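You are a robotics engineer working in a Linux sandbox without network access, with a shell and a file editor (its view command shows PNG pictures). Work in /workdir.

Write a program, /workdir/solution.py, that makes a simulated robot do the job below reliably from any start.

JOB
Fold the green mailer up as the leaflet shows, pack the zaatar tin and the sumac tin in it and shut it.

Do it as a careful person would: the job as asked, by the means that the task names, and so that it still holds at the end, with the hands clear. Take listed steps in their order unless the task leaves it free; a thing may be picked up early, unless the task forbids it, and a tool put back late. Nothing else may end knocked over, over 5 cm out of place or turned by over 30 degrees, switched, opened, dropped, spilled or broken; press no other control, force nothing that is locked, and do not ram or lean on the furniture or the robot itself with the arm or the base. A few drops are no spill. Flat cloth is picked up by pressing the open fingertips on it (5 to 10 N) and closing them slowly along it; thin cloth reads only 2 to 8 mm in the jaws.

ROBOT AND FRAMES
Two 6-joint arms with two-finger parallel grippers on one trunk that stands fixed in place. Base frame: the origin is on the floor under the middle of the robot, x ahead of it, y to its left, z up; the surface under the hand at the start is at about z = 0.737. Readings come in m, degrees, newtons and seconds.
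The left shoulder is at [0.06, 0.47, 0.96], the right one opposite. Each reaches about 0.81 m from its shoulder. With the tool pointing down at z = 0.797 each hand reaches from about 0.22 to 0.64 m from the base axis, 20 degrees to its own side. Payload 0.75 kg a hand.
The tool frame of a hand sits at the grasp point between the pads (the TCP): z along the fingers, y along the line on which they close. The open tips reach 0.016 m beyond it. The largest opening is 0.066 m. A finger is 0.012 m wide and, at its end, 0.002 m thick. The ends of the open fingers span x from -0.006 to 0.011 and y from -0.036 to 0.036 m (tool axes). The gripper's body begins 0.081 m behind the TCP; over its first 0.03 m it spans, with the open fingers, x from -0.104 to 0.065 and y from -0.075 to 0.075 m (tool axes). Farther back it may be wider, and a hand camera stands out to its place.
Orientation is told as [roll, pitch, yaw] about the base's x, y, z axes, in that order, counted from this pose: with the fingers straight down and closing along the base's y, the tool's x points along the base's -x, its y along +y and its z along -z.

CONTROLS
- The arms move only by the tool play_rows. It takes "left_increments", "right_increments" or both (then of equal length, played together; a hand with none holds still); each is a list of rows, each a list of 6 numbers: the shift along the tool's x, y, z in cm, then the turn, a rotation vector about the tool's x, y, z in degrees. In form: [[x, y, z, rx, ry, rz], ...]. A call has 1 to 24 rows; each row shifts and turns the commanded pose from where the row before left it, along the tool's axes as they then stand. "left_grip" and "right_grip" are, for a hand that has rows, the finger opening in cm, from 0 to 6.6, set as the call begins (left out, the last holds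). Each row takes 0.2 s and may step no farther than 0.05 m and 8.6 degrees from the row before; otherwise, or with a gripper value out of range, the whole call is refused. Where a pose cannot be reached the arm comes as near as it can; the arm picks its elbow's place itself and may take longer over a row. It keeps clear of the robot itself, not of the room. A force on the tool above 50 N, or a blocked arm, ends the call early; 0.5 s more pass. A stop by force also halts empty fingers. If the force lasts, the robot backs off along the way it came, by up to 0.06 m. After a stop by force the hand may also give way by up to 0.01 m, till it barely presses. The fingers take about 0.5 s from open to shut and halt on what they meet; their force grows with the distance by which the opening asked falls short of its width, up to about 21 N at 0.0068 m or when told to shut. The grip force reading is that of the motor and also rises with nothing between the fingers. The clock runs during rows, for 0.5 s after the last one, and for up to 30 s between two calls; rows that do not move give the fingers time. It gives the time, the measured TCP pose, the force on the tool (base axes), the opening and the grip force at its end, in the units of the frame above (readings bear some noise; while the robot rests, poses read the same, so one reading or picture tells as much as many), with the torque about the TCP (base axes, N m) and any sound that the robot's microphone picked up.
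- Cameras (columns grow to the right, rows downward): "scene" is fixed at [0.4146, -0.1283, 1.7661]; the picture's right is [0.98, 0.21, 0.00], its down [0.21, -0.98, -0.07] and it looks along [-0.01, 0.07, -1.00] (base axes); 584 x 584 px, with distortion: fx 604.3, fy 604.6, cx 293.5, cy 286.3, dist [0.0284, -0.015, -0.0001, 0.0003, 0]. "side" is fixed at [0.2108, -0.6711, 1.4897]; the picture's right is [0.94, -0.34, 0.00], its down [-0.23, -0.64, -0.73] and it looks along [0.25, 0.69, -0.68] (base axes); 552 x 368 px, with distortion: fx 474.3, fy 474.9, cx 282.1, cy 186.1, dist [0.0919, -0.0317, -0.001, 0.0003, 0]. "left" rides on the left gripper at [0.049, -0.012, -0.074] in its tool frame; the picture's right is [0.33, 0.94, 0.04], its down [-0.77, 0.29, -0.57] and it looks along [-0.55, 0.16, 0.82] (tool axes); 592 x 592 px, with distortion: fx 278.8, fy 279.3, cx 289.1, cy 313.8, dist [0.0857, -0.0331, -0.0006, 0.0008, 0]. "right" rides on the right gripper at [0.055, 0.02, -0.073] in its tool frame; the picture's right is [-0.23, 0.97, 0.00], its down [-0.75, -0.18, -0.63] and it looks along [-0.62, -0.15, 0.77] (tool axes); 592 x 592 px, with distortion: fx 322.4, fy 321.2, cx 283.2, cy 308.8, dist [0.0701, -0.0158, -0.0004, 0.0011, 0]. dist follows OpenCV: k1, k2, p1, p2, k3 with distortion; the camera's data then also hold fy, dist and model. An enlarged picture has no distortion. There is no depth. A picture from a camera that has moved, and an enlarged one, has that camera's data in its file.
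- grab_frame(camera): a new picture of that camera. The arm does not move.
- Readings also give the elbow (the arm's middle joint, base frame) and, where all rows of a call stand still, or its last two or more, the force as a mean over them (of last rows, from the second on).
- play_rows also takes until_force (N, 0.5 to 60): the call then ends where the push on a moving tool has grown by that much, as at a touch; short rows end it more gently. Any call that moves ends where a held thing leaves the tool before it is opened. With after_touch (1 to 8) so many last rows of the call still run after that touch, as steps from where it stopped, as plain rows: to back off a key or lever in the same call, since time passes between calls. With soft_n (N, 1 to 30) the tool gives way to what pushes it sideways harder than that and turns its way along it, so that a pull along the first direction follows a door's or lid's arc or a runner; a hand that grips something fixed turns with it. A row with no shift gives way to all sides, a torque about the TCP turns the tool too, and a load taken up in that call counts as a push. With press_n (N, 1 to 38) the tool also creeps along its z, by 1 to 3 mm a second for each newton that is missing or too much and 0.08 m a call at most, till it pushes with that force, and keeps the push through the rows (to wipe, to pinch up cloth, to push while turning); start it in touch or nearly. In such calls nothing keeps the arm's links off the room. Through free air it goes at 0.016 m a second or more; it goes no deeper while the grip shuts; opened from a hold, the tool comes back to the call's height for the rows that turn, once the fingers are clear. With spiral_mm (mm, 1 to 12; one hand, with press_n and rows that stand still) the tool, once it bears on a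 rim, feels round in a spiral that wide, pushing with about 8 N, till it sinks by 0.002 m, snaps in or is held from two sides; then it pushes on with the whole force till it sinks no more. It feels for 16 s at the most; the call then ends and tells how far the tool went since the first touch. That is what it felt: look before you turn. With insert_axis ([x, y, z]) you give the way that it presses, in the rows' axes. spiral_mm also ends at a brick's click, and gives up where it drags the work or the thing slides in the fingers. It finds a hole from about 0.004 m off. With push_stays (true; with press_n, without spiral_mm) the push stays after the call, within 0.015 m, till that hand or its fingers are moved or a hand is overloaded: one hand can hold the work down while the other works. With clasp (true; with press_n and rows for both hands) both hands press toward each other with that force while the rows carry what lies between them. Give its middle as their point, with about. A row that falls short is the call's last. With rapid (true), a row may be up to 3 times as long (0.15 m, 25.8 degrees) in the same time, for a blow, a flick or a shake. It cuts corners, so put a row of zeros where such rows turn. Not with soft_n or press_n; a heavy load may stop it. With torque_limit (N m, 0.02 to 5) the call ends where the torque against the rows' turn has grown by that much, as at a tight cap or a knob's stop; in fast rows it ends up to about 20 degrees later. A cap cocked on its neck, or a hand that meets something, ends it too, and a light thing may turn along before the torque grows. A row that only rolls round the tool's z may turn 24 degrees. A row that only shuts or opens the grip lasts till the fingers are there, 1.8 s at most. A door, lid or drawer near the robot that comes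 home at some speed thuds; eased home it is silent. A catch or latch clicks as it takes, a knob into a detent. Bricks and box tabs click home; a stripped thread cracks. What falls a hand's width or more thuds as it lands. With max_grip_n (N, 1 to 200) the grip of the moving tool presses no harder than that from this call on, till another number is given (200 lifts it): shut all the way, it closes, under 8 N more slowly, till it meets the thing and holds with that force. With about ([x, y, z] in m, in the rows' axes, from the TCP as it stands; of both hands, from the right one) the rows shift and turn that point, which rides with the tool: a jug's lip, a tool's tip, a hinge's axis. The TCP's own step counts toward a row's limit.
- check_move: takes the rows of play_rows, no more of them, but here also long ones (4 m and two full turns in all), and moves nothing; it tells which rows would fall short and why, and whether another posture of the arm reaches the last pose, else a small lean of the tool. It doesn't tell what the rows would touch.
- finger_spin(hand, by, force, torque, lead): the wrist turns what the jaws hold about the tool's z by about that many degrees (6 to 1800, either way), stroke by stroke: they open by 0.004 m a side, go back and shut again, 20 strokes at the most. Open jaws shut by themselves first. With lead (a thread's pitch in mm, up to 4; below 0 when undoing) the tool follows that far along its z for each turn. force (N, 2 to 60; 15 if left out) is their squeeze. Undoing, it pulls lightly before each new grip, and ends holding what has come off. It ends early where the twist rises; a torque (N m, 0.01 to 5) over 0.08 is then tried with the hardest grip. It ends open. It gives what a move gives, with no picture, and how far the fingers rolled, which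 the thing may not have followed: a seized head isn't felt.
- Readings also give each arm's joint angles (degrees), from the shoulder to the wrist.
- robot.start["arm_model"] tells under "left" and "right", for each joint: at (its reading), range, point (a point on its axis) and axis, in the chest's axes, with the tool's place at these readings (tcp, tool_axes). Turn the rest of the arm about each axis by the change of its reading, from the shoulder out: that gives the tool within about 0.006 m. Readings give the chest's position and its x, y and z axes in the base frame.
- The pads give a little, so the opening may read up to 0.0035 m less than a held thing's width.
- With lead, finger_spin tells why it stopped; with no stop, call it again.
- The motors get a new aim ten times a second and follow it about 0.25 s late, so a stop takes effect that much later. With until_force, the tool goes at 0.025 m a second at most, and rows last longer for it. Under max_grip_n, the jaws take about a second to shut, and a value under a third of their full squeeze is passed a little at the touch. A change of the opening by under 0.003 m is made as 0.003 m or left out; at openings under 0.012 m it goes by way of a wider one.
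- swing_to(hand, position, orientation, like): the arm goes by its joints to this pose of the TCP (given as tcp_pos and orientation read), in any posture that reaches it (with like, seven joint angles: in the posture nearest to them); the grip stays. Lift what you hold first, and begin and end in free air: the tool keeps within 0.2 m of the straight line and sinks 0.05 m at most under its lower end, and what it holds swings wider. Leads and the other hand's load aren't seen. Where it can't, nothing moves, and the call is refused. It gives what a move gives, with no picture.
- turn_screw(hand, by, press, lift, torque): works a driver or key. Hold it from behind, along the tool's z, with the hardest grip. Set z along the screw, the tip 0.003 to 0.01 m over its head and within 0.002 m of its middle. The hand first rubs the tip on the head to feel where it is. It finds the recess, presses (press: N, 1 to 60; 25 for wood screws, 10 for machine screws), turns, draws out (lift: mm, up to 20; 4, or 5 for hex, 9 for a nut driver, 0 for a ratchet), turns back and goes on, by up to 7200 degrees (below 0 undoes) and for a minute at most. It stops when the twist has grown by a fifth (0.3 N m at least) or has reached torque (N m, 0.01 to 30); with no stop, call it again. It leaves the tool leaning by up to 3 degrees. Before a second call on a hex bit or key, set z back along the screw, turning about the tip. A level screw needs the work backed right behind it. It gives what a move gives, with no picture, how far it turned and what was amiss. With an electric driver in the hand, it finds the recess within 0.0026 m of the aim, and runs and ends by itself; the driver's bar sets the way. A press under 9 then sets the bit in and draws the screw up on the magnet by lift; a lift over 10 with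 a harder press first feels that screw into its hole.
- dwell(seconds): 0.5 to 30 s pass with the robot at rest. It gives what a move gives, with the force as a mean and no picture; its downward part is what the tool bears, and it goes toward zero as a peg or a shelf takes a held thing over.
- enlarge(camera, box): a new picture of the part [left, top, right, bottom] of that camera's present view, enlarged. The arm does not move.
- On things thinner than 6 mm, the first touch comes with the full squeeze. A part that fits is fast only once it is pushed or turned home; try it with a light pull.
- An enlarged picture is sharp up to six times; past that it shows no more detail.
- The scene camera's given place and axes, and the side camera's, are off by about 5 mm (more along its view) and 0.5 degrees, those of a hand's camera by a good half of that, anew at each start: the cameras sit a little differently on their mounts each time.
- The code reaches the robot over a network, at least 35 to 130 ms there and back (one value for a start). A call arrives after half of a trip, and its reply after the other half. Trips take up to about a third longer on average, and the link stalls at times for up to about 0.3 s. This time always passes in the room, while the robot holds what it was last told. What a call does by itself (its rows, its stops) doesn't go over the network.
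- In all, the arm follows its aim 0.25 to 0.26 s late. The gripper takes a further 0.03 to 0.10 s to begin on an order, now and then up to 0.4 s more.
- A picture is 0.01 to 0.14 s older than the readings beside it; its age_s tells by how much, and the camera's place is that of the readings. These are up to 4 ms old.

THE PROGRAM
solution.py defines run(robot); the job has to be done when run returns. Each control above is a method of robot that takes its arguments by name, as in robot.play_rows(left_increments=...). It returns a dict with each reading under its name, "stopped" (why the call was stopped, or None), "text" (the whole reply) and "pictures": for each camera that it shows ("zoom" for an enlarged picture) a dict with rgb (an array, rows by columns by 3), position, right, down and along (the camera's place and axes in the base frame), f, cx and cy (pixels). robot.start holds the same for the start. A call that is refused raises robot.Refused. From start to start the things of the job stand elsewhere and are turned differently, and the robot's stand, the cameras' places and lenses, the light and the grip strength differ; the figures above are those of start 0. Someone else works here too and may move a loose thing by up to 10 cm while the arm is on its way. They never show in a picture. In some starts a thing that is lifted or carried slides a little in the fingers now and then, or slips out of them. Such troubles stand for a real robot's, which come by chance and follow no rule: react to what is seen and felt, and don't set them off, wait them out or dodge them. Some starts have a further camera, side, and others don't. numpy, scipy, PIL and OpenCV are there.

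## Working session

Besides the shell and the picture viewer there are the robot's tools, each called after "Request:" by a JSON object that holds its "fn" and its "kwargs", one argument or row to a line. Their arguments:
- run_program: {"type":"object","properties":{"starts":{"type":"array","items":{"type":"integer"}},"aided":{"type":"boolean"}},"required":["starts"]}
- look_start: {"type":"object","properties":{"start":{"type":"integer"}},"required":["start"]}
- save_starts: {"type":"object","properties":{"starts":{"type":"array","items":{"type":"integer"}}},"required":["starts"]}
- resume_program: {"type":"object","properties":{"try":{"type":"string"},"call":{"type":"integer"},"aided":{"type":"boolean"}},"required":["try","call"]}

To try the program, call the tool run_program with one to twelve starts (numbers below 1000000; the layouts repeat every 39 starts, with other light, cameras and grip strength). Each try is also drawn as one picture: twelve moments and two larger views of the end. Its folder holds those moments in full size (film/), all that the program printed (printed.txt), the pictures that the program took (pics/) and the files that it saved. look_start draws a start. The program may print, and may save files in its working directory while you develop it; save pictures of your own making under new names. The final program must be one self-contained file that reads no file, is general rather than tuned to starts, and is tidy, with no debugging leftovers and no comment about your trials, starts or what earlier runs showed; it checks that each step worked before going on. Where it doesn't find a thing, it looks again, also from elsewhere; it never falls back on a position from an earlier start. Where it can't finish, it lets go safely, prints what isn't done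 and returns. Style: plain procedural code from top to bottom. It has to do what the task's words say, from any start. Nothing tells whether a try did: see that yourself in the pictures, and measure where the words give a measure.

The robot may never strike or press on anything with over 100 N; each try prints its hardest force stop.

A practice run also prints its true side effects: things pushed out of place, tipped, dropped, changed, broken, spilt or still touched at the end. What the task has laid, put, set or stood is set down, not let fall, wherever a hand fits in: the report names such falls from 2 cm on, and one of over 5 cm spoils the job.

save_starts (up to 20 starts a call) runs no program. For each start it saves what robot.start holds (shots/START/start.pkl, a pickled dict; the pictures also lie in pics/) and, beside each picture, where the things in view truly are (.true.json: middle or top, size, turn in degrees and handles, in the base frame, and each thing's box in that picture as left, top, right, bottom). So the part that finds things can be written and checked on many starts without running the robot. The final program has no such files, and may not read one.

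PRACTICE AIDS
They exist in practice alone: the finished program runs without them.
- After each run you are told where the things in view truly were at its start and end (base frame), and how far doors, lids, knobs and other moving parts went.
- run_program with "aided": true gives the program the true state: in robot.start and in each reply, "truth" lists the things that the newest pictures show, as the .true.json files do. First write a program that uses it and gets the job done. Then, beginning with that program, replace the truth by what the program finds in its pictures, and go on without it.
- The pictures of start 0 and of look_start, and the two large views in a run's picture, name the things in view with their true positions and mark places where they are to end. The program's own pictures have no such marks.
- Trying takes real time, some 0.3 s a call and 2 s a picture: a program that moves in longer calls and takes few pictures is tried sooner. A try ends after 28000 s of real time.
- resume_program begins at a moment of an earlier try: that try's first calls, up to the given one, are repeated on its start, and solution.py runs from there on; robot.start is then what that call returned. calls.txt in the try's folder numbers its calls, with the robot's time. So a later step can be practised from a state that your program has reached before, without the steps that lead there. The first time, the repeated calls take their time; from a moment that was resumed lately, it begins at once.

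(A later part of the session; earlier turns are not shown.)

Request:
{"fn": "run_program", "kwargs": {
  "starts": [38,19,1,20,65,71,42,56,63,72,50,75],
  "aided": true
}}

```text
start 38: the program ran to its end; ended at 1149 s after 1034 calls; force stops 0; side effects: none; picture: runs/102_start38/film.png
truly, at the start (base frame, m): green mailer middle [0.322, -0.23, 0.735], turned -101.0 degrees; zaatar tin middle [0.296, 0.068, 0.757], turned -16.0 degrees; green mailer inside top [0.326, -0.231, 0.737], turned -101.0 degrees; sumac tin middle [0.404, 0.047, 0.757], turned 44.0 degrees; green mailer right lid wing middle [0.472, -0.364, 0.735], turned to 0.0 degrees (shut 90.0, open 0.0); green mailer right back ear middle [0.384, -0.36, 0.735], turned to 0.0 degrees (shut 90.0, open 0.0); narrow beech board middle [0.338, 0.054, 0.739], turned -102.0 degrees; green mailer lid middle [0.49, -0.263, 0.735], turned to -0.0 degrees (shut 90.0, open 0.0); green mailer left inner wall middle [0.357, -0.052, 0.735], turned to 0.0 degrees (shut 90.0, open 0.0); green mailer back wall middle [0.407, -0.247, 0.735], turned to -0.0 degrees (shut 90.0, open 0.0); mailer leaflet middle [0.683, -0.353, 0.867], turned -98.0 degrees; green mailer left wall top middle [0.351, -0.081, 0.735], turned to 0.0 degrees (shut 90.0, open 0.0); green mailer right outer wall middle [0.299, -0.349, 0.735], turned to -0.0 degrees (shut 90.0, open 0.0); green mailer tuck flap middle [0.57, -0.278, 0.735], turned to -0.0 degrees (shut 90.0, open 0.0); green mailer right wall top middle [0.293, -0.38, 0.735], turned to 0.0 degrees (shut 90.0, open 0.0); green mailer left outer wall middle [0.345, -0.112, 0.735], turned to -0.0 degrees (shut 90.0, open 0.0)
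truly, at the end (base frame, m): green mailer middle [0.373, -0.152, 0.735], turned -92.0 degrees; zaatar tin middle [0.381, -0.192, 0.75], turned -75.0 degrees; green mailer inside top [0.377, -0.152, 0.737], turned -92.0 degrees; sumac tin middle [0.381, -0.099, 0.75], turned -23.0 degrees; green mailer right wall top middle [0.371, -0.243, 0.791], turned to 85.7 degrees (shut 90.0, open 0.0); green mailer right outer wall middle [0.37, -0.246, 0.763], turned to 89.5 degrees (shut 90.0, open 0.0); green mailer right front ear middle [0.337, -0.241, 0.762], turned to 89.5 degrees (shut 90.0, open 0.0); green mailer right lid wing middle [0.37, -0.235, 0.768], turned to 88.8 degrees (shut 90.0, open 0.0); green mailer right inner wall middle [0.371, -0.239, 0.764], turned to 93.5 degrees (shut 90.0, open 0.0); green mailer right back ear middle [0.403, -0.243, 0.761], turned to 89.5 degrees (shut 90.0, open 0.0); green mailer lid middle [0.374, -0.152, 0.788], turned to 90.9 degrees (shut 90.0, open 0.0); green mailer front wall middle [0.314, -0.151, 0.763], turned to 89.2 degrees (shut 90.0, open 0.0); green mailer tuck flap middle [0.317, -0.151, 0.762], turned to 88.6 degrees (shut 90.0, open 0.0); green mailer back wall middle [0.432, -0.154, 0.763], turned to 91.2 degrees (shut 90.0, open 0.0); green mailer left wall top middle [0.376, -0.062, 0.79], turned to 90.8 degrees (shut 90.0, open 0.0); green mailer left lid wing middle [0.375, -0.07, 0.768], turned to 88.8 degrees (shut 90.0, open 0.0)
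truly, parts that move: green mailer right lid wing turns from 90 (shut) to 0 (open) degrees: 0 at the start, -0.1 to 98.6 on the way, 88.8 at the end; green mailer right back ear turns from 90 (shut) to 0 (open) degrees: 0 at the start, -1.4 to 161.4 on the way, 89.5 at the end; green mailer lid turns from 90 (shut) to 0 (open) degrees: -0 at the start, -0.7 to 90.9 on the way, 90.9 at the end; green mailer left inner wall turns from 90 (shut) to 0 (open) degrees: 0 at the start, -0.1 to 109.6 on the way, 88.4 at the end; green mailer back wall turns from 90 (shut) to 0 (open) degrees: -0 at the start, -0 to 92.3 on the way, 91.2 at the end; green mailer left wall top turns from 90 (shut) to 0 (open) degrees: 0 at the start, -0.4 to 92.3 on the way, 90.8 at the end; green mailer right outer wall turns from 90 (shut) to 0 (open) degrees: -0 at the start, -0 to 91.9 on the way, 89.5 at the end; green mailer tuck flap turns from 90 (shut) to 0 (open) degrees: -0 at the start, -0 to 127.5 on the way, 88.6 at the end

start 19: the program ran to its end; ended at 1190 s after 1017 calls; force stops 0; side effects: tin board was pushed out of place; parcel back is still touched; picture: runs/102_start19/film.png
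truly, at the start (base frame, m): green mailer middle [0.377, -0.246, 0.743], turned -88.0 degrees; zaatar tin middle [0.357, 0.044, 0.766], turned 69.0 degrees; green mailer inside top [0.381, -0.246, 0.745], turned -88.0 degrees; sumac tin middle [0.46, 0.023, 0.766], turned 129.0 degrees; green mailer right outer wall middle [0.381, -0.367, 0.743], turned to -0.0 degrees (shut 90.0, open 0.0); green mailer right wall top middle [0.382, -0.398, 0.743], turned to 0.0 degrees (shut 90.0, open 0.0); green mailer right inner wall middle [0.384, -0.428, 0.743], turned to 0.0 degrees (shut 90.0, open 0.0); green mailer right back ear middle [0.466, -0.359, 0.743], turned to 0.0 degrees (shut 90.0, open 0.0); green mailer right front ear middle [0.296, -0.365, 0.743], turned to -0.0 degrees (shut 90.0, open 0.0); green mailer back wall middle [0.464, -0.243, 0.743], turned to -0.0 degrees (shut 90.0, open 0.0); green mailer right lid wing middle [0.554, -0.342, 0.743], turned to 0.0 degrees (shut 90.0, open 0.0); green mailer left inner wall middle [0.37, -0.064, 0.743], turned to 0.0 degrees (shut 90.0, open 0.0); green mailer front wall middle [0.291, -0.249, 0.743], turned to 0.0 degrees (shut 90.0, open 0.0); green mailer left wall top middle [0.372, -0.094, 0.743], turned to 0.0 degrees (shut 90.0, open 0.0); green mailer left front ear middle [0.288, -0.133, 0.743], turned to -0.0 degrees (shut 90.0, open 0.0); narrow beech board middle [0.433, 0.036, 0.747], turned -88.0 degrees
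truly, at the end (base frame, m): green mailer middle [0.346, -0.156, 0.743], turned -42.0 degrees; zaatar tin middle [0.386, -0.158, 0.759], turned 49.0 degrees; green mailer inside top [0.349, -0.153, 0.745], turned -42.0 degrees; sumac tin middle [0.367, 0.034, 0.756], turned 68.0 degrees; green mailer back wall middle [0.386, -0.113, 0.771], turned to 91.4 degrees (shut 90.0, open 0.0); green mailer lid middle [0.353, -0.148, 0.831], turned to 53.8 degrees (shut 90.0, open 0.0); green mailer right back ear middle [0.435, -0.193, 0.769], turned to 89.5 degrees (shut 90.0, open 0.0); green mailer right lid wing middle [0.406, -0.213, 0.816], turned to 87.7 degrees (shut 90.0, open 0.0); green mailer right wall top middle [0.413, -0.217, 0.798], turned to 92.7 degrees (shut 90.0, open 0.0); green mailer right outer wall middle [0.415, -0.219, 0.771], turned to 89.5 degrees (shut 90.0, open 0.0); green mailer left lid wing middle [0.284, -0.102, 0.816], turned to 87.7 degrees (shut 90.0, open 0.0); green mailer front wall middle [0.307, -0.199, 0.771], turned to 90.1 degrees (shut 90.0, open 0.0); green mailer left inner wall middle [0.283, -0.097, 0.771], turned to 85.6 degrees (shut 90.0, open 0.0); green mailer left wall top middle [0.28, -0.095, 0.798], turned to 93.6 degrees (shut 90.0, open 0.0); green mailer left outer wall middle [0.277, -0.093, 0.771], turned to 89.5 degrees (shut 90.0, open 0.0); green mailer tuck flap middle [0.306, -0.2, 0.858], turned to 49.1 degrees (shut 90.0, open 0.0)
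truly, parts that move: green mailer right outer wall turns from 90 (shut) to 0 (open) degrees: -0 at the start, -0 to 92.1 on the way, 89.5 at the end; green mailer right wall top turns from 90 (shut) to 0 (open) degrees: 0 at the start, -0.1 to 94 on the way, 92.7 at the end; green mailer right inner wall turns from 90 (shut) to 0 (open) degrees: 0 at the start, 0 to 109.5 on the way, 86.6 at the end; green mailer right back ear turns from 90 (shut) to 0 (open) degrees: 0 at the start, -1.3 to 168.1 on the way, 89.5 at the end; green mailer right front ear turns from 90 (shut) to 0 (open) degrees: -0 at the start, -0 to 172 on the way, 89.5 at the end; green mailer back wall turns from 90 (shut) to 0 (open) degrees: -0 at the start, -0 to 92.3 on the way, 91.4 at the end; green mailer right lid wing turns from 90 (shut) to 0 (open) degrees: 0 at the start, -0.7 to 97.2 on the way, 87.7 at the end; green mailer left inner wall turns from 90 (shut) to 0 (open) degrees: 0 at the start, 0 to 109.6 on the way, 85.6 at the end
FAIL t 1098.3 the left arm does not reach close_lid:1743 shut_lid:1565 reachable:148
FAIL t 1144.6 the left arm does not reach close_lid:1743 shut_lid:1565 reachable:148
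FAIL t 1190.3 the left arm does not reach close_lid:1743 shut_lid:1565 reachable:148

start 1: the program ran to its end; ended at 1137 s after 997 calls; force stops 0; side effects: none; picture: runs/102_start1/film.png
truly, at the start (base frame, m): green mailer middle [0.263, -0.118, 0.745], turned -92.0 degrees; zaatar tin middle [0.398, 0.187, 0.768], turned 45.0 degrees; green mailer inside top [0.267, -0.119, 0.746], turned -92.0 degrees; sumac tin middle [0.328, 0.2, 0.768], turned 21.0 degrees; green mailer back wall middle [0.35, -0.121, 0.745], turned to -0.0 degrees (shut 90.0, open 0.0); narrow beech board middle [0.36, 0.198, 0.749], turned -114.0 degrees; green mailer left back ear middle [0.351, -0.005, 0.745], turned to 0.0 degrees (shut 90.0, open 0.0); green mailer lid middle [0.435, -0.123, 0.745], turned to -0.0 degrees (shut 90.0, open 0.0); green mailer left outer wall middle [0.266, 0.003, 0.745], turned to -0.0 degrees (shut 90.0, open 0.0); green mailer left lid wing middle [0.439, -0.021, 0.745], turned to 0.0 degrees (shut 90.0, open 0.0); green mailer right back ear middle [0.345, -0.237, 0.745], turned to 0.0 degrees (shut 90.0, open 0.0); green mailer left wall top middle [0.267, 0.033, 0.745], turned to 0.0 degrees (shut 90.0, open 0.0); green mailer right lid wing middle [0.433, -0.225, 0.745], turned to 0.0 degrees (shut 90.0, open 0.0); green mailer right outer wall middle [0.26, -0.239, 0.745], turned to -0.0 degrees (shut 90.0, open 0.0); green mailer front wall middle [0.177, -0.116, 0.745], turned to -0.0 degrees (shut 90.0, open 0.0); green mailer tuck flap middle [0.516, -0.125, 0.745], turned to -0.0 degrees (shut 90.0, open 0.0)
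truly, at the end (base frame, m): green mailer middle [0.378, -0.036, 0.745], turned -94.0 degrees; zaatar tin middle [0.378, -0.072, 0.761], turned 20.0 degrees; green mailer inside top [0.382, -0.036, 0.746], turned -94.0 degrees; sumac tin middle [0.383, -0.001, 0.761], turned -46.0 degrees; narrow beech board middle [0.356, 0.193, 0.749], turned -116.0 degrees; green mailer right wall top middle [0.373, -0.126, 0.8], turned to 89.6 degrees (shut 90.0, open 0.0); green mailer right outer wall middle [0.372, -0.13, 0.773], turned to 89.5 degrees (shut 90.0, open 0.0); green mailer right front ear middle [0.339, -0.124, 0.772], turned to 89.5 degrees (shut 90.0, open 0.0); green mailer right inner wall middle [0.373, -0.122, 0.773], turned to 89.7 degrees (shut 90.0, open 0.0); green mailer right lid wing middle [0.373, -0.118, 0.778], turned to 88.8 degrees (shut 90.0, open 0.0); green mailer right back ear middle [0.405, -0.128, 0.771], turned to 89.5 degrees (shut 90.0, open 0.0); green mailer left wall top middle [0.384, 0.054, 0.8], turned to 90.8 degrees (shut 90.0, open 0.0); green mailer left front ear middle [0.351, 0.056, 0.772], turned to 89.5 degrees (shut 90.0, open 0.0); green mailer left outer wall middle [0.384, 0.057, 0.773], turned to 89.5 degrees (shut 90.0, open 0.0); green mailer lid middle [0.379, -0.036, 0.798], turned to 91.0 degrees (shut 90.0, open 0.0); green mailer left inner wall middle [0.384, 0.05, 0.773], turned to 88.5 degrees (shut 90.0, open 0.0)
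truly, parts that move: green mailer back wall turns from 90 (shut) to 0 (open) degrees: -0 at the start, -0 to 92.3 on the way, 91.2 at the end; green mailer left back ear turns from 90 (shut) to 0 (open) degrees: 0 at the start, -1.3 to 162.9 on the way, 89.5 at the end; green mailer lid turns from 90 (shut) to 0 (open) degrees: -0 at the start, -0.5 to 91 on the way, 91 at the end; green mailer left outer wall turns from 90 (shut) to 0 (open) degrees: -0 at the start, -1.3 to 90.5 on the way, 89.5 at the end; green mailer left lid wing turns from 90 (shut) to 0 (open) degrees: 0 at the start, -0.4 to 102.5 on the way, 88.8 at the end; green mailer right back ear turns from 90 (shut) to 0 (open) degrees: 0 at the start, -1.4 to 163.6 on the way, 89.5 at the end; green mailer left wall top turns from 90 (shut) to 0 (open) degrees: 0 at the start, -0.4 to 92 on the way, 90.8 at the end; green mailer right lid wing turns from 90 (shut) to 0 (open) degrees: 0 at the start, 0 to 101.4 on the way, 88.8 at the end

start 20: the program ran to its end; ended at 1246 s after 1041 calls; force stops 0; side effects: none; picture: runs/102_start20/film.png
truly, at the start (base frame, m): green mailer middle [0.361, -0.073, 0.735], turned -74.0 degrees; zaatar tin middle [0.333, 0.196, 0.759], turned -164.0 degrees; green mailer inside top [0.365, -0.072, 0.737], turned -74.0 degrees; sumac tin middle [0.404, 0.236, 0.759], turned -119.0 degrees; green mailer front wall middle [0.278, -0.097, 0.735], turned to 0.0 degrees (shut 90.0, open 0.0); narrow beech board middle [0.379, 0.214, 0.739], turned -80.0 degrees; green mailer back wall middle [0.444, -0.048, 0.735], turned to -0.0 degrees (shut 90.0, open 0.0); green mailer right outer wall middle [0.395, -0.189, 0.735], turned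 to -0.0 degrees (shut 90.0, open 0.0); green mailer right front ear middle [0.312, -0.208, 0.735], turned to -0.0 degrees (shut 90.0, open 0.0); green mailer left outer wall middle [0.327, 0.043, 0.735], turned to -0.0 degrees (shut 90.0, open 0.0); green mailer left front ear middle [0.247, 0.015, 0.735], turned to -0.0 degrees (shut 90.0, open 0.0); green mailer right wall top middle [0.404, -0.219, 0.735], turned to 0.0 degrees (shut 90.0, open 0.0); green mailer right back ear middle [0.476, -0.16, 0.735], turned to 0.0 degrees (shut 90.0, open 0.0); green mailer left wall top middle [0.319, 0.073, 0.735], turned to 0.0 degrees (shut 90.0, open 0.0); green mailer left back ear middle [0.41, 0.062, 0.735], turned to 0.0 degrees (shut 90.0, open 0.0); green mailer left inner wall middle [0.31, 0.102, 0.735], turned to 0.0 degrees (shut 90.0, open 0.0)
truly, at the end (base frame, m): green mailer middle [0.371, -0.013, 0.735], turned -90.0 degrees; zaatar tin middle [0.382, -0.049, 0.752], turned 133.0 degrees; green mailer inside top [0.375, -0.013, 0.737], turned -90.0 degrees; sumac tin middle [0.382, 0.022, 0.752], turned 171.0 degrees; narrow beech board middle [0.392, 0.212, 0.739], turned -80.0 degrees; green mailer right wall top middle [0.371, -0.103, 0.79], turned to 89.3 degrees (shut 90.0, open 0.0); lunch carrier frame middle [0.585, 0.435, 0.815], turned -32.0 degrees; green mailer right outer wall middle [0.371, -0.107, 0.763], turned to 89.5 degrees (shut 90.0, open 0.0); green mailer right front ear middle [0.337, -0.103, 0.762], turned to 89.5 degrees (shut 90.0, open 0.0); green mailer left wall top middle [0.371, 0.077, 0.79], turned to 88.5 degrees (shut 90.0, open 0.0); green mailer right inner wall middle [0.371, -0.099, 0.763], turned to 89.9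 degrees (shut 90.0, open 0.0); green mailer right lid wing middle [0.37, -0.095, 0.768], turned to 88.8 degrees (shut 90.0, open 0.0); green mailer right back ear middle [0.403, -0.103, 0.761], turned to 89.5 degrees (shut 90.0, open 0.0); green mailer left outer wall middle [0.371, 0.08, 0.763], turned to 89.5 degrees (shut 90.0, open 0.0); green mailer left front ear middle [0.338, 0.077, 0.762], turned to 89.5 degrees (shut 90.0, open 0.0); green mailer left inner wall middle [0.371, 0.073, 0.763], turned to 90.7 degrees (shut 90.0, open 0.0)
truly, parts that move: green mailer front wall turns from 90 (shut) to 0 (open) degrees: 0 at the start, 0 to 90.5 on the way, 89.3 at the end; green mailer back wall turns from 90 (shut) to 0 (open) degrees: -0 at the start, -0 to 92.3 on the way, 91.1 at the end; green mailer right outer wall turns from 90 (shut) to 0 (open) degrees: -0 at the start, -0 to 92.1 on the way, 89.5 at the end; green mailer right front ear turns from 90 (shut) to 0 (open) degrees: -0 at the start, -0 to 172 on the way, 89.5 at the end; green mailer left outer wall turns from 90 (shut) to 0 (open) degrees: -0 at the start, -0.1 to 90.5 on the way, 89.5 at the end; green mailer left front ear turns from 90 (shut) to 0 (open) degrees: -0 at the start, -0 to 172 on the way, 89.5 at the end; green mailer right wall top turns from 90 (shut) to 0 (open) degrees: 0 at the start, -0.1 to 91.8 on the way, 89.3 at the end; green mailer right back ear turns from 90 (shut) to 0 (open) degrees: 0 at the start, -1.3 to 167.7 on the way, 89.5 at the end

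start 65: the program ran to its end; ended at 1169 s after 1016 calls; force stops 0; side effects: none; picture: runs/102_start65/film.png
truly, at the start (base frame, m): green mailer middle [0.364, -0.183, 0.745], turned -73.0 degrees; zaatar tin middle [0.329, 0.128, 0.768], turned 127.0 degrees; green mailer inside top [0.368, -0.182, 0.746], turned -73.0 degrees; sumac tin middle [0.41, 0.133, 0.768], turned 131.0 degrees; green mailer left inner wall middle [0.31, -0.009, 0.745], turned to 0.0 degrees (shut 90.0, open 0.0); green mailer left wall top middle [0.319, -0.038, 0.745], turned to 0.0 degrees (shut 90.0, open 0.0); green mailer front wall middle [0.282, -0.209, 0.745], turned to 0.0 degrees (shut 90.0, open 0.0); narrow beech board middle [0.369, 0.148, 0.749], turned -82.0 degrees; green mailer right outer wall middle [0.4, -0.299, 0.745], turned to -0.0 degrees (shut 90.0, open 0.0); green mailer left outer wall middle [0.328, -0.068, 0.745], turned to -0.0 degrees (shut 90.0, open 0.0); green mailer right front ear middle [0.317, -0.319, 0.745], turned to -0.0 degrees (shut 90.0, open 0.0); green mailer right wall top middle [0.409, -0.328, 0.745], turned to 0.0 degrees (shut 90.0, open 0.0); green mailer back wall middle [0.447, -0.157, 0.745], turned to -0.0 degrees (shut 90.0, open 0.0); green mailer left front ear middle [0.248, -0.098, 0.745], turned to -0.0 degrees (shut 90.0, open 0.0); green mailer right back ear middle [0.48, -0.269, 0.745], turned to 0.0 degrees (shut 90.0, open 0.0); green mailer left back ear middle [0.411, -0.047, 0.745], turned to 0.0 degrees (shut 90.0, open 0.0)
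truly, at the end (base frame, m): green mailer middle [0.363, -0.06, 0.745], turned -94.0 degrees; zaatar tin middle [0.364, -0.092, 0.76], turned 81.0 degrees; green mailer inside top [0.367, -0.06, 0.746], turned -94.0 degrees; sumac tin middle [0.369, -0.021, 0.76], turned 62.0 degrees; spray bottle middle [0.558, 0.434, 0.878], turned 26.0 degrees; green mailer right wall top middle [0.357, -0.15, 0.8], turned to 92.6 degrees (shut 90.0, open 0.0); green mailer right outer wall middle [0.357, -0.153, 0.773], turned to 89.5 degrees (shut 90.0, open 0.0); green mailer right front ear middle [0.324, -0.148, 0.771], turned to 89.5 degrees (shut 90.0, open 0.0); green mailer right lid wing middle [0.358, -0.142, 0.777], turned to 88.8 degrees (shut 90.0, open 0.0); green mailer right inner wall middle [0.357, -0.146, 0.772], turned to 86.7 degrees (shut 90.0, open 0.0); green mailer right back ear middle [0.389, -0.152, 0.771], turned to 89.5 degrees (shut 90.0, open 0.0); narrow beech board middle [0.391, 0.145, 0.749], turned -81.0 degrees; green mailer lid middle [0.364, -0.06, 0.798], turned to 91.5 degrees (shut 90.0, open 0.0); green mailer front wall middle [0.304, -0.056, 0.772], turned to 89.3 degrees (shut 90.0, open 0.0); green mailer tuck flap middle [0.307, -0.056, 0.771], turned to 88.0 degrees (shut 90.0, open 0.0); green mailer back wall middle [0.422, -0.064, 0.772], turned to 90.8 degrees (shut 90.0, open 0.0)
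truly, parts that move: green mailer left inner wall turns from 90 (shut) to 0 (open) degrees: 0 at the start, 0 to 110.1 on the way, 85.7 at the end; green mailer left wall top turns from 90 (shut) to 0 (open) degrees: 0 at the start, -0.3 to 95 on the way, 93.5 at the end; green mailer front wall turns from 90 (shut) to 0 (open) degrees: 0 at the start, 0 to 90.3 on the way, 89.3 at the end; green mailer right outer wall turns from 90 (shut) to 0 (open) degrees: -0 at the start, -0 to 92.1 on the way, 89.5 at the end; green mailer left outer wall turns from 90 (shut) to 0 (open) degrees: -0 at the start, -0.3 to 90.5 on the way, 89.5 at the end; green mailer right front ear turns from 90 (shut) to 0 (open) degrees: -0 at the start, -0 to 172 on the way, 89.5 at the end; green mailer right wall top turns from 90 (shut) to 0 (open) degrees: 0 at the start, -0.3 to 94.2 on the way, 92.6 at the end; green mailer back wall turns from 90 (shut) to 0 (open) degrees: -0 at the start, -0 to 92.3 on the way, 90.8 at the end

start 71: the program ran to its end; ended at 70 s after 74 calls; force stops 0; side effects: none; picture: runs/102_start71/film.png
truly, at the start (base frame, m): green mailer middle [0.32, -0.071, 0.746], turned -88.0 degrees; zaatar tin middle [0.363, 0.271, 0.769], turned -41.0 degrees; green mailer inside top [0.324, -0.071, 0.747], turned -88.0 degrees; sumac tin middle [0.301, 0.223, 0.769], turned 101.0 degrees; green mailer back wall middle [0.407, -0.068, 0.746], turned to -0.0 degrees (shut 90.0, open 0.0); green mailer right outer wall middle [0.324, -0.192, 0.746], turned to -0.0 degrees (shut 90.0, open 0.0); green mailer front wall middle [0.234, -0.074, 0.746], turned to 0.0 degrees (shut 90.0, open 0.0); green mailer right back ear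 middle [0.409, -0.184, 0.746], turned to 0.0 degrees (shut 90.0, open 0.0); green mailer right wall top middle [0.325, -0.223, 0.746], turned to 0.0 degrees (shut 90.0, open 0.0); green mailer left outer wall middle [0.316, 0.05, 0.746], turned to -0.0 degrees (shut 90.0, open 0.0); green mailer right front ear middle [0.239, -0.19, 0.746], turned to -0.0 degrees (shut 90.0, open 0.0); green mailer left back ear middle [0.402, 0.047, 0.746], turned to 0.0 degrees (shut 90.0, open 0.0); green mailer lid middle [0.492, -0.066, 0.746], turned to -0.0 degrees (shut 90.0, open 0.0); green mailer right inner wall middle [0.326, -0.253, 0.746], turned to 0.0 degrees (shut 90.0, open 0.0); green mailer left front ear middle [0.231, 0.042, 0.746], turned to -0.0 degrees (shut 90.0, open 0.0); green mailer left wall top middle [0.315, 0.081, 0.746], turned to 0.0 degrees (shut 90.0, open 0.0)
truly, at the end (base frame, m): green mailer middle [0.32, -0.071, 0.746], turned -88.0 degrees; zaatar tin middle [0.363, 0.271, 0.769], turned -41.0 degrees; green mailer inside top [0.324, -0.071, 0.747], turned -88.0 degrees; sumac tin middle [0.301, 0.223, 0.769], turned 101.0 degrees; narrow beech board middle [0.34, 0.245, 0.749], turned -74.0 degrees; green mailer right inner wall middle [0.326, -0.253, 0.746], turned to 0.0 degrees (shut 90.0, open 0.0); green mailer right wall top middle [0.325, -0.223, 0.746], turned to 0.0 degrees (shut 90.0, open 0.0); green mailer right outer wall middle [0.324, -0.192, 0.746], turned to -0.0 degrees (shut 90.0, open 0.0); green mailer left inner wall middle [0.314, 0.111, 0.746], turned to 0.0 degrees (shut 90.0, open 0.0); green mailer right back ear middle [0.409, -0.184, 0.746], turned to 0.0 degrees (shut 90.0, open 0.0); green mailer right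 front ear middle [0.239, -0.19, 0.746], turned to -0.0 degrees (shut 90.0, open 0.0); green mailer left wall top middle [0.315, 0.081, 0.746], turned to 0.0 degrees (shut 90.0, open 0.0); green mailer left outer wall middle [0.316, 0.05, 0.746], turned to -0.0 degrees (shut 90.0, open 0.0); green mailer left back ear middle [0.402, 0.047, 0.746], turned to 0.0 degrees (shut 90.0, open 0.0); green mailer right lid wing middle [0.496, -0.168, 0.746], turned to 0.0 degrees (shut 90.0, open 0.0); green mailer left front ear middle [0.231, 0.042, 0.746], turned to -0.0 degrees (shut 90.0, open 0.0)
truly, parts that move: green mailer back wall turns from 90 (shut) to 0 (open) degrees: -0 at the start, -0 to -0 on the way, -0 at the end; green mailer right outer wall turns from 90 (shut) to 0 (open) degrees: -0 at the start, -0 to -0 on the way, -0 at the end; green mailer front wall turns from 90 (shut) to 0 (open) degrees: 0 at the start, 0 to 0 on the way, 0 at the end; green mailer right back ear turns from 90 (shut) to 0 (open) degrees: 0 at the start, 0 to 0 on the way, 0 at the end; green mailer right wall top turns from 90 (shut) to 0 (open) degrees: 0 at the start, 0 to 0 on the way, 0 at the end; green mailer left outer wall turns from 90 (shut) to 0 (open) degrees: -0 at the start, -0 to -0 on the way, -0 at the end; green mailer right front ear turns from 90 (shut) to 0 (open) degrees: -0 at the start, -0 to -0 on the way, -0 at the end; green mailer left back ear turns from 90 (shut) to 0 (open) degrees: 0 at the start, 0 to 0 on the way, 0 at the end
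FAIL t 22.5 the board is not to be seen make_room:1039 clear_board:987 find_board:892
FAIL t 46.3 the board is not to be seen make_room:1039 clear_board:987 find_board:892
FAIL t 70.0 the board is not to be seen make_room:1039 clear_board:987 find_board:892

start 42: the program ran to its end; ended at 1166 s after 1035 calls; force stops 0; side effects: none; picture: runs/102_start42/film.png
truly, at the start (base frame, m): green mailer middle [0.335, -0.135, 0.743], turned -94.0 degrees; zaatar tin middle [0.399, 0.18, 0.765], turned 32.0 degrees; green mailer inside top [0.339, -0.135, 0.744], turned -94.0 degrees; sumac tin middle [0.464, 0.149, 0.765], turned 82.0 degrees; narrow beech board middle [0.435, 0.166, 0.747], turned 59.0 degrees; green mailer left inner wall middle [0.349, 0.047, 0.743], turned to 0.0 degrees (shut 90.0, open 0.0); green mailer left wall top middle [0.347, 0.016, 0.743], turned to 0.0 degrees (shut 90.0, open 0.0); green mailer right outer wall middle [0.326, -0.256, 0.743], turned to -0.0 degrees (shut 90.0, open 0.0); green mailer right back ear middle [0.411, -0.257, 0.743], turned to 0.0 degrees (shut 90.0, open 0.0); green mailer left outer wall middle [0.345, -0.014, 0.743], turned to -0.0 degrees (shut 90.0, open 0.0); green mailer right wall top middle [0.324, -0.286, 0.743], turned to 0.0 degrees (shut 90.0, open 0.0); green mailer back wall middle [0.422, -0.142, 0.743], turned to -0.0 degrees (shut 90.0, open 0.0); green mailer left back ear middle [0.429, -0.026, 0.743], turned to 0.0 degrees (shut 90.0, open 0.0); green mailer right inner wall middle [0.321, -0.317, 0.743], turned to 0.0 degrees (shut 90.0, open 0.0); green mailer right front ear middle [0.241, -0.244, 0.743], turned to -0.0 degrees (shut 90.0, open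 0.0); green mailer left front ear middle [0.259, -0.013, 0.743], turned to -0.0 degrees (shut 90.0, open 0.0)
truly, at the end (base frame, m): green mailer middle [0.368, -0.072, 0.743], turned -96.0 degrees; zaatar tin middle [0.37, -0.111, 0.758], turned 27.0 degrees; green mailer inside top [0.372, -0.073, 0.744], turned -96.0 degrees; sumac tin middle [0.377, -0.037, 0.758], turned 16.0 degrees; green mailer right wall top middle [0.358, -0.162, 0.798], turned to 93.0 degrees (shut 90.0, open 0.0); green mailer right outer wall middle [0.357, -0.165, 0.771], turned to 89.5 degrees (shut 90.0, open 0.0); green mailer right front ear middle [0.325, -0.158, 0.77], turned to 89.5 degrees (shut 90.0, open 0.0); green mailer right lid wing middle [0.358, -0.154, 0.776], turned to 88.8 degrees (shut 90.0, open 0.0); green mailer right inner wall middle [0.358, -0.158, 0.771], turned to 86.3 degrees (shut 90.0, open 0.0); green mailer right back ear middle [0.39, -0.165, 0.769], turned to 89.5 degrees (shut 90.0, open 0.0); narrow beech board middle [0.429, 0.156, 0.747], turned 55.0 degrees; green mailer lid middle [0.368, -0.072, 0.796], turned to 91.1 degrees (shut 90.0, open 0.0); green mailer front wall middle [0.309, -0.066, 0.77], turned to 89.2 degrees (shut 90.0, open 0.0); green mailer tuck flap middle [0.312, -0.066, 0.769], turned to 88.5 degrees (shut 90.0, open 0.0); green mailer back wall middle [0.426, -0.079, 0.771], turned to 91.2 degrees (shut 90.0, open 0.0); green mailer left wall top middle [0.377, 0.017, 0.798], turned to 84.4 degrees (shut 90.0, open 0.0)
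truly, parts that move: green mailer left inner wall turns from 90 (shut) to 0 (open) degrees: 0 at the start, 0 to 110.3 on the way, 94.8 at the end; green mailer left wall top turns from 90 (shut) to 0 (open) degrees: 0 at the start, -0.3 to 91.5 on the way, 84.4 at the end; green mailer right outer wall turns from 90 (shut) to 0 (open) degrees: -0 at the start, -0 to 91.7 on the way, 89.5 at the end; green mailer right back ear turns from 90 (shut) to 0 (open) degrees: 0 at the start, -1.4 to 165.3 on the way, 89.5 at the end; green mailer left outer wall turns from 90 (shut) to 0 (open) degrees: -0 at the start, -1.2 to 90.5 on the way, 89.5 at the end; green mailer right wall top turns from 90 (shut) to 0 (open) degrees: 0 at the start, -0.1 to 94.5 on the way, 93 at the end; green mailer back wall turns from 90 (shut) to 0 (open) degrees: -0 at the start, -0 to 92.3 on the way, 91.2 at the end; green mailer left back ear turns from 90 (shut) to 0 (open) degrees: 0 at the start, -1.1 to 161.8 on the way, 89.5 at the end

start 56: the program ran to its end; ended at 1218 s after 982 calls; force stops 0; side effects: none; picture: runs/102_start56/film.png
truly, at the start (base frame, m): green mailer middle [0.304, 0.02, 0.733], turned -49.0 degrees; zaatar tin middle [0.228, 0.294, 0.755], turned -81.0 degrees; green mailer inside top [0.307, 0.023, 0.734], turned -49.0 degrees; sumac tin middle [0.294, 0.312, 0.755], turned 126.0 degrees; green mailer front wall middle [0.239, -0.036, 0.733], turned to 0.0 degrees (shut 90.0, open 0.0); green mailer back wall middle [0.37, 0.077, 0.733], turned to -0.0 degrees (shut 90.0, open 0.0); green mailer left outer wall middle [0.225, 0.112, 0.733], turned to -0.0 degrees (shut 90.0, open 0.0); green mailer left front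 ear middle [0.164, 0.052, 0.733], turned to -0.0 degrees (shut 90.0, open 0.0); green mailer right outer wall middle [0.384, -0.071, 0.733], turned to -0.0 degrees (shut 90.0, open 0.0); green mailer left wall top middle [0.205, 0.135, 0.733], turned to 0.0 degrees (shut 90.0, open 0.0); green mailer left back ear middle [0.293, 0.164, 0.733], turned to 0.0 degrees (shut 90.0, open 0.0); green mailer right front ear middle [0.316, -0.123, 0.733], turned to -0.0 degrees (shut 90.0, open 0.0); green mailer right back ear middle [0.445, -0.011, 0.733], turned to 0.0 degrees (shut 90.0, open 0.0); green mailer right wall top middle [0.404, -0.094, 0.733], turned to 0.0 degrees (shut 90.0, open 0.0); green mailer left inner wall middle [0.185, 0.158, 0.733], turned to 0.0 degrees (shut 90.0, open 0.0); lunch carrier frame middle [0.454, 0.588, 0.826], turned -172.0 degrees
truly, at the end (base frame, m): green mailer middle [0.363, 0.006, 0.733], turned -94.0 degrees; zaatar tin middle [0.371, -0.032, 0.749], turned -144.0 degrees; green mailer inside top [0.367, 0.005, 0.734], turned -94.0 degrees; sumac tin middle [0.376, 0.042, 0.749], turned 61.0 degrees; narrow beech board middle [0.277, 0.284, 0.736], turned -80.0 degrees; lunch carrier frame middle [0.454, 0.588, 0.826], turned -172.0 degrees; green mailer left wall top middle [0.369, 0.096, 0.788], turned to 85.7 degrees (shut 90.0, open 0.0); green mailer right wall top middle [0.358, -0.085, 0.788], turned to 87.3 degrees (shut 90.0, open 0.0); green mailer left outer wall middle [0.369, 0.099, 0.761], turned to 89.5 degrees (shut 90.0, open 0.0); green mailer right outer wall middle [0.358, -0.088, 0.761], turned to 89.5 degrees (shut 90.0, open 0.0); green mailer left inner wall middle [0.369, 0.092, 0.761], turned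 to 93.5 degrees (shut 90.0, open 0.0); green mailer left lid wing middle [0.369, 0.088, 0.766], turned to 88.8 degrees (shut 90.0, open 0.0); green mailer right front ear middle [0.325, -0.082, 0.76], turned to 89.5 degrees (shut 90.0, open 0.0); green mailer right back ear middle [0.39, -0.086, 0.759], turned to 89.5 degrees (shut 90.0, open 0.0); green mailer right inner wall middle [0.358, -0.081, 0.761], turned to 92.0 degrees (shut 90.0, open 0.0); green mailer right lid wing middle [0.358, -0.077, 0.766], turned to 88.8 degrees (shut 90.0, open 0.0)
truly, parts that move: green mailer front wall turns from 90 (shut) to 0 (open) degrees: 0 at the start, 0 to 90 on the way, 89.3 at the end; green mailer back wall turns from 90 (shut) to 0 (open) degrees: -0 at the start, -0 to 92.3 on the way, 90.9 at the end; green mailer left outer wall turns from 90 (shut) to 0 (open) degrees: -0 at the start, -2.2 to 90.5 on the way, 89.5 at the end; green mailer left front ear turns from 90 (shut) to 0 (open) degrees: -0 at the start, -0 to 172 on the way, 89.5 at the end; green mailer right outer wall turns from 90 (shut) to 0 (open) degrees: -0 at the start, -0 to 92.1 on the way, 89.5 at the end; green mailer left wall top turns from 90 (shut) to 0 (open) degrees: 0 at the start, -0.3 to 91 on the way, 85.7 at the end; green mailer left back ear turns from 90 (shut) to 0 (open) degrees: 0 at the start, -1.2 to 160.1 on the way, 89.5 at the end; green mailer right front ear turns from 90 (shut) to 0 (open) degrees: -0 at the start, -0 to 172 on the way, 89.5 at the end

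start 63: the program ran to its end; ended at 426 s after 483 calls; force stops 0; side effects: tin board was pushed out of place; parcel left inner is still touched; picture: runs/102_start63/film.png
truly, at the start (base frame, m): green mailer middle [0.341, -0.036, 0.748], turned -39.0 degrees; zaatar tin middle [0.26, 0.318, 0.771], turned -7.0 degrees; green mailer inside top [0.343, -0.033, 0.75], turned -39.0 degrees; sumac tin middle [0.225, 0.217, 0.771], turned 160.0 degrees; green mailer front wall middle [0.287, -0.104, 0.748], turned to 0.0 degrees (shut 90.0, open 0.0); green mailer back wall middle [0.395, 0.031, 0.748], turned to -0.0 degrees (shut 90.0, open 0.0); green mailer right outer wall middle [0.435, -0.112, 0.748], turned to -0.0 degrees (shut 90.0, open 0.0); green mailer right front ear middle [0.378, -0.175, 0.748], turned to -0.0 degrees (shut 90.0, open 0.0); green mailer left lid wing middle [0.369, 0.162, 0.748], turned to 0.0 degrees (shut 90.0, open 0.0); green mailer left outer wall middle [0.246, 0.039, 0.748], turned to -0.0 degrees (shut 90.0, open 0.0); green mailer right wall top middle [0.459, -0.131, 0.748], turned to 0.0 degrees (shut 90.0, open 0.0); green mailer right back ear middle [0.485, -0.042, 0.748], turned to 0.0 degrees (shut 90.0, open 0.0); green mailer left front ear middle [0.197, -0.03, 0.748], turned to -0.0 degrees (shut 90.0, open 0.0); green mailer tuck flap middle [0.499, 0.161, 0.748], turned to -0.0 degrees (shut 90.0, open 0.0); green mailer left back ear middle [0.304, 0.103, 0.748], turned to 0.0 degrees (shut 90.0, open 0.0); green mailer left wall top middle [0.222, 0.059, 0.748], turned to 0.0 degrees (shut 90.0, open 0.0)
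truly, at the end (base frame, m): green mailer middle [0.388, -0.036, 0.748], turned -90.0 degrees; zaatar tin middle [0.352, 0.411, 0.771], turned -5.0 degrees; green mailer inside top [0.392, -0.036, 0.75], turned -90.0 degrees; sumac tin middle [0.321, 0.308, 0.771], turned 162.0 degrees; green mailer left inner wall middle [0.387, 0.146, 0.748], turned to 0.2 degrees (shut 90.0, open 0.0); green mailer left wall top middle [0.387, 0.116, 0.748], turned to -0.1 degrees (shut 90.0, open 0.0); green mailer left outer wall middle [0.387, 0.085, 0.748], turned to -0.0 degrees (shut 90.0, open 0.0); green mailer left front ear middle [0.302, 0.08, 0.748], turned to 0.0 degrees (shut 90.0, open 0.0); green mailer left back ear middle [0.469, 0.08, 0.762], turned to 0.0 degrees (shut 90.0, open 0.0); green mailer left lid wing middle [0.544, 0.067, 0.807], turned to 1.2 degrees (shut 90.0, open 0.0); green mailer front wall middle [0.301, -0.036, 0.748], turned to 0.4 degrees (shut 90.0, open 0.0); green mailer back wall middle [0.47, -0.036, 0.763], turned to 31.3 degrees (shut 90.0, open 0.0); narrow beech board middle [0.337, 0.346, 0.752], turned -23.0 degrees; green mailer right outer wall middle [0.388, -0.157, 0.748], turned to 0.0 degrees (shut 90.0, open 0.0); green mailer right wall top middle [0.388, -0.188, 0.748], turned to -0.1 degrees (shut 90.0, open 0.0); green mailer right front ear middle [0.303, -0.152, 0.748], turned to -0.0 degrees (shut 90.0, open 0.0)
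truly, parts that move: green mailer front wall turns from 90 (shut) to 0 (open) degrees: 0 at the start, 0 to 0.4 on the way, 0.4 at the end; green mailer back wall turns from 90 (shut) to 0 (open) degrees: -0 at the start, -0.5 to 80.9 on the way, 31.3 at the end; green mailer right outer wall turns from 90 (shut) to 0 (open) degrees: -0 at the start, -0.4 to -0 on the way, 0 at the end; green mailer right front ear turns from 90 (shut) to 0 (open) degrees: -0 at the start, -4.1 to -0 on the way, -0 at the end; green mailer left lid wing turns from 90 (shut) to 0 (open) degrees: 0 at the start, 0 to 1.2 on the way, 1.2 at the end; green mailer left outer wall turns from 90 (shut) to 0 (open) degrees: -0 at the start, -0.1 to 0.1 on the way, -0 at the end; green mailer right wall top turns from 90 (shut) to 0 (open) degrees: 0 at the start, -0.2 to 0.1 on the way, -0.1 at the end; green mailer right back ear turns from 90 (shut) to 0 (open) degrees: 0 at the start, 0 to 0 on the way, 0 at the end
FAIL t 360.4 the back wall fell back crease_back_wall:1621
FAIL t 393.6 right hand would fall short: row 7 (row 7: the arm is stretched; short by 0.021 m and 4.0 degrees; another pos crease_back_wall:1620 push_over:1175
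FAIL t 425.3 right hand would fall short: row 7 (row 7: the arm is stretched; short by 0.02 m and 4.0 degrees; another post crease_back_wall:1620 push_over:1175

start 72: the program ran to its end; ended at 1193 s after 1053 calls; force stops 0; side effects: none; picture: runs/102_start72/film.png
truly, at the start (base frame, m): green mailer middle [0.305, -0.34, 0.747], turned -100.0 degrees; zaatar tin middle [0.368, 0.038, 0.771], turned 174.0 degrees; green mailer inside top [0.309, -0.341, 0.748], turned -100.0 degrees; sumac tin middle [0.367, -0.05, 0.771], turned -137.0 degrees; narrow beech board middle [0.377, -0.019, 0.751], turned 164.0 degrees; green mailer left inner wall middle [0.337, -0.161, 0.747], turned to 0.0 degrees (shut 90.0, open 0.0); green mailer left wall top middle [0.332, -0.191, 0.747], turned to 0.0 degrees (shut 90.0, open 0.0); green mailer left front ear middle [0.241, -0.211, 0.747], turned to -0.0 degrees (shut 90.0, open 0.0); green mailer left outer wall middle [0.326, -0.221, 0.747], turned to -0.0 degrees (shut 90.0, open 0.0); green mailer front wall middle [0.22, -0.325, 0.747], turned to 0.0 degrees (shut 90.0, open 0.0); green mailer right outer wall middle [0.284, -0.459, 0.747], turned to -0.0 degrees (shut 90.0, open 0.0); green mailer back wall middle [0.39, -0.355, 0.747], turned to -0.0 degrees (shut 90.0, open 0.0); green mailer right front ear middle [0.201, -0.439, 0.747], turned to -0.0 degrees (shut 90.0, open 0.0); green mailer right wall top middle [0.278, -0.49, 0.747], turned to 0.0 degrees (shut 90.0, open 0.0); green mailer right back ear middle [0.368, -0.469, 0.747], turned to 0.0 degrees (shut 90.0, open 0.0); green mailer left back ear middle [0.409, -0.241, 0.747], turned to 0.0 degrees (shut 90.0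, open 0.0)
truly, at the end (base frame, m): green mailer middle [0.354, -0.273, 0.747], turned -91.0 degrees; zaatar tin middle [0.368, -0.316, 0.763], turned 116.0 degrees; green mailer inside top [0.358, -0.273, 0.748], turned -91.0 degrees; sumac tin middle [0.365, -0.239, 0.763], turned 167.0 degrees; green mailer right wall top middle [0.353, -0.364, 0.802], turned to 89.5 degrees (shut 90.0, open 0.0); green mailer right lid wing middle [0.353, -0.356, 0.779], turned to 88.8 degrees (shut 90.0, open 0.0); green mailer right outer wall middle [0.353, -0.367, 0.775], turned to 89.5 degrees (shut 90.0, open 0.0); green mailer right inner wall middle [0.353, -0.36, 0.775], turned to 89.7 degrees (shut 90.0, open 0.0); green mailer right front ear middle [0.32, -0.363, 0.773], turned to 89.5 degrees (shut 90.0, open 0.0); green mailer lid middle [0.355, -0.273, 0.8], turned to 91.2 degrees (shut 90.0, open 0.0); green mailer right back ear middle [0.386, -0.364, 0.773], turned to 89.5 degrees (shut 90.0, open 0.0); green mailer front wall middle [0.295, -0.273, 0.774], turned to 89.4 degrees (shut 90.0, open 0.0); green mailer tuck flap middle [0.298, -0.273, 0.773], turned to 88.3 degrees (shut 90.0, open 0.0); green mailer back wall middle [0.413, -0.274, 0.775], turned to 91.0 degrees (shut 90.0, open 0.0); green mailer left wall top middle [0.356, -0.183, 0.802], turned to 93.5 degrees (shut 90.0, open 0.0); green mailer left lid wing middle [0.355, -0.191, 0.779], turned to 88.8 degrees (shut 90.0, open 0.0)
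truly, parts that move: green mailer left inner wall turns from 90 (shut) to 0 (open) degrees: 0 at the start, 0 to 108.6 on the way, 85.8 at the end; green mailer left wall top turns from 90 (shut) to 0 (open) degrees: 0 at the start, -0.3 to 94.9 on the way, 93.5 at the end; green mailer left front ear turns from 90 (shut) to 0 (open) degrees: -0 at the start, -0 to 171.9 on the way, 89.5 at the end; green mailer left outer wall turns from 90 (shut) to 0 (open) degrees: -0 at the start, -0.5 to 90.5 on the way, 89.5 at the end; green mailer front wall turns from 90 (shut) to 0 (open) degrees: 0 at the start, 0 to 90.3 on the way, 89.4 at the end; green mailer right outer wall turns from 90 (shut) to 0 (open) degrees: -0 at the start, -0 to 94.4 on the way, 89.5 at the end; green mailer back wall turns from 90 (shut) to 0 (open) degrees: -0 at the start, -0 to 92.3 on the way, 91 at the end; green mailer right front ear turns from 90 (shut) to 0 (open) degrees: -0 at the start, -0 to 172 on the way, 89.5 at the end

start 50: the program ran to its end; ended at 1201 s after 1039 calls; force stops 0; side effects: none; picture: runs/102_start50/film.png
truly, at the start (base frame, m): green mailer middle [0.341, -0.102, 0.736], turned -108.0 degrees; zaatar tin middle [0.439, 0.183, 0.758], turned 54.0 degrees; green mailer inside top [0.345, -0.104, 0.738], turned -108.0 degrees; sumac tin middle [0.35, 0.179, 0.758], turned 45.0 degrees; narrow beech board middle [0.415, 0.178, 0.74], turned -93.0 degrees; green mailer left inner wall middle [0.396, 0.071, 0.736], turned to 0.0 degrees (shut 90.0, open 0.0); green mailer left wall top middle [0.387, 0.042, 0.736], turned to 0.0 degrees (shut 90.0, open 0.0); green mailer left outer wall middle [0.378, 0.013, 0.736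], turned to -0.0 degrees (shut 90.0, open 0.0); green mailer left front ear middle [0.295, 0.034, 0.736], turned to -0.0 degrees (shut 90.0, open 0.0); green mailer left back ear middle [0.458, -0.018, 0.736], turned to 0.0 degrees (shut 90.0, open 0.0); green mailer front wall middle [0.259, -0.077, 0.736], turned to 0.0 degrees (shut 90.0, open 0.0); green mailer right front ear middle [0.225, -0.187, 0.736], turned to -0.0 degrees (shut 90.0, open 0.0); green mailer right outer wall middle [0.305, -0.218, 0.736], turned to -0.0 degrees (shut 90.0, open 0.0); green mailer left lid wing middle [0.537, -0.057, 0.736], turned to 0.0 degrees (shut 90.0, open 0.0); green mailer back wall middle [0.424, -0.129, 0.736], turned to -0.0 degrees (shut 90.0, open 0.0); green mailer right wall top middle [0.296, -0.247, 0.736], turned to 0.0 degrees (shut 90.0, open 0.0)
truly, at the end (base frame, m): green mailer middle [0.374, -0.005, 0.736], turned -93.0 degrees; zaatar tin middle [0.38, -0.045, 0.752], turned -19.0 degrees; green mailer inside top [0.378, -0.005, 0.738], turned -93.0 degrees; sumac tin middle [0.381, 0.027, 0.752], turned -66.0 degrees; narrow beech board middle [0.415, 0.183, 0.74], turned -92.0 degrees; green mailer right wall top middle [0.369, -0.095, 0.791], turned to 91.6 degrees (shut 90.0, open 0.0); green mailer left wall top middle [0.38, 0.085, 0.792], turned to 88.2 degrees (shut 90.0, open 0.0); green mailer right outer wall middle [0.368, -0.098, 0.764], turned to 89.5 degrees (shut 90.0, open 0.0); green mailer right inner wall middle [0.369, -0.091, 0.764], turned to 87.7 degrees (shut 90.0, open 0.0); green mailer left outer wall middle [0.38, 0.088, 0.764], turned to 89.5 degrees (shut 90.0, open 0.0); green mailer left inner wall middle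 [0.379, 0.081, 0.765], turned to 91.0 degrees (shut 90.0, open 0.0); green mailer left lid wing middle [0.379, 0.077, 0.769], turned to 88.8 degrees (shut 90.0, open 0.0); green mailer left back ear middle [0.412, 0.083, 0.762], turned to 89.5 degrees (shut 90.0, open 0.0); green mailer lid middle [0.375, -0.005, 0.789], turned to 91.3 degrees (shut 90.0, open 0.0); green mailer front wall middle [0.315, -0.001, 0.764], turned to 89.3 degrees (shut 90.0, open 0.0); green mailer tuck flap middle [0.318, -0.001, 0.763], turned to 88.2 degrees (shut 90.0, open 0.0)
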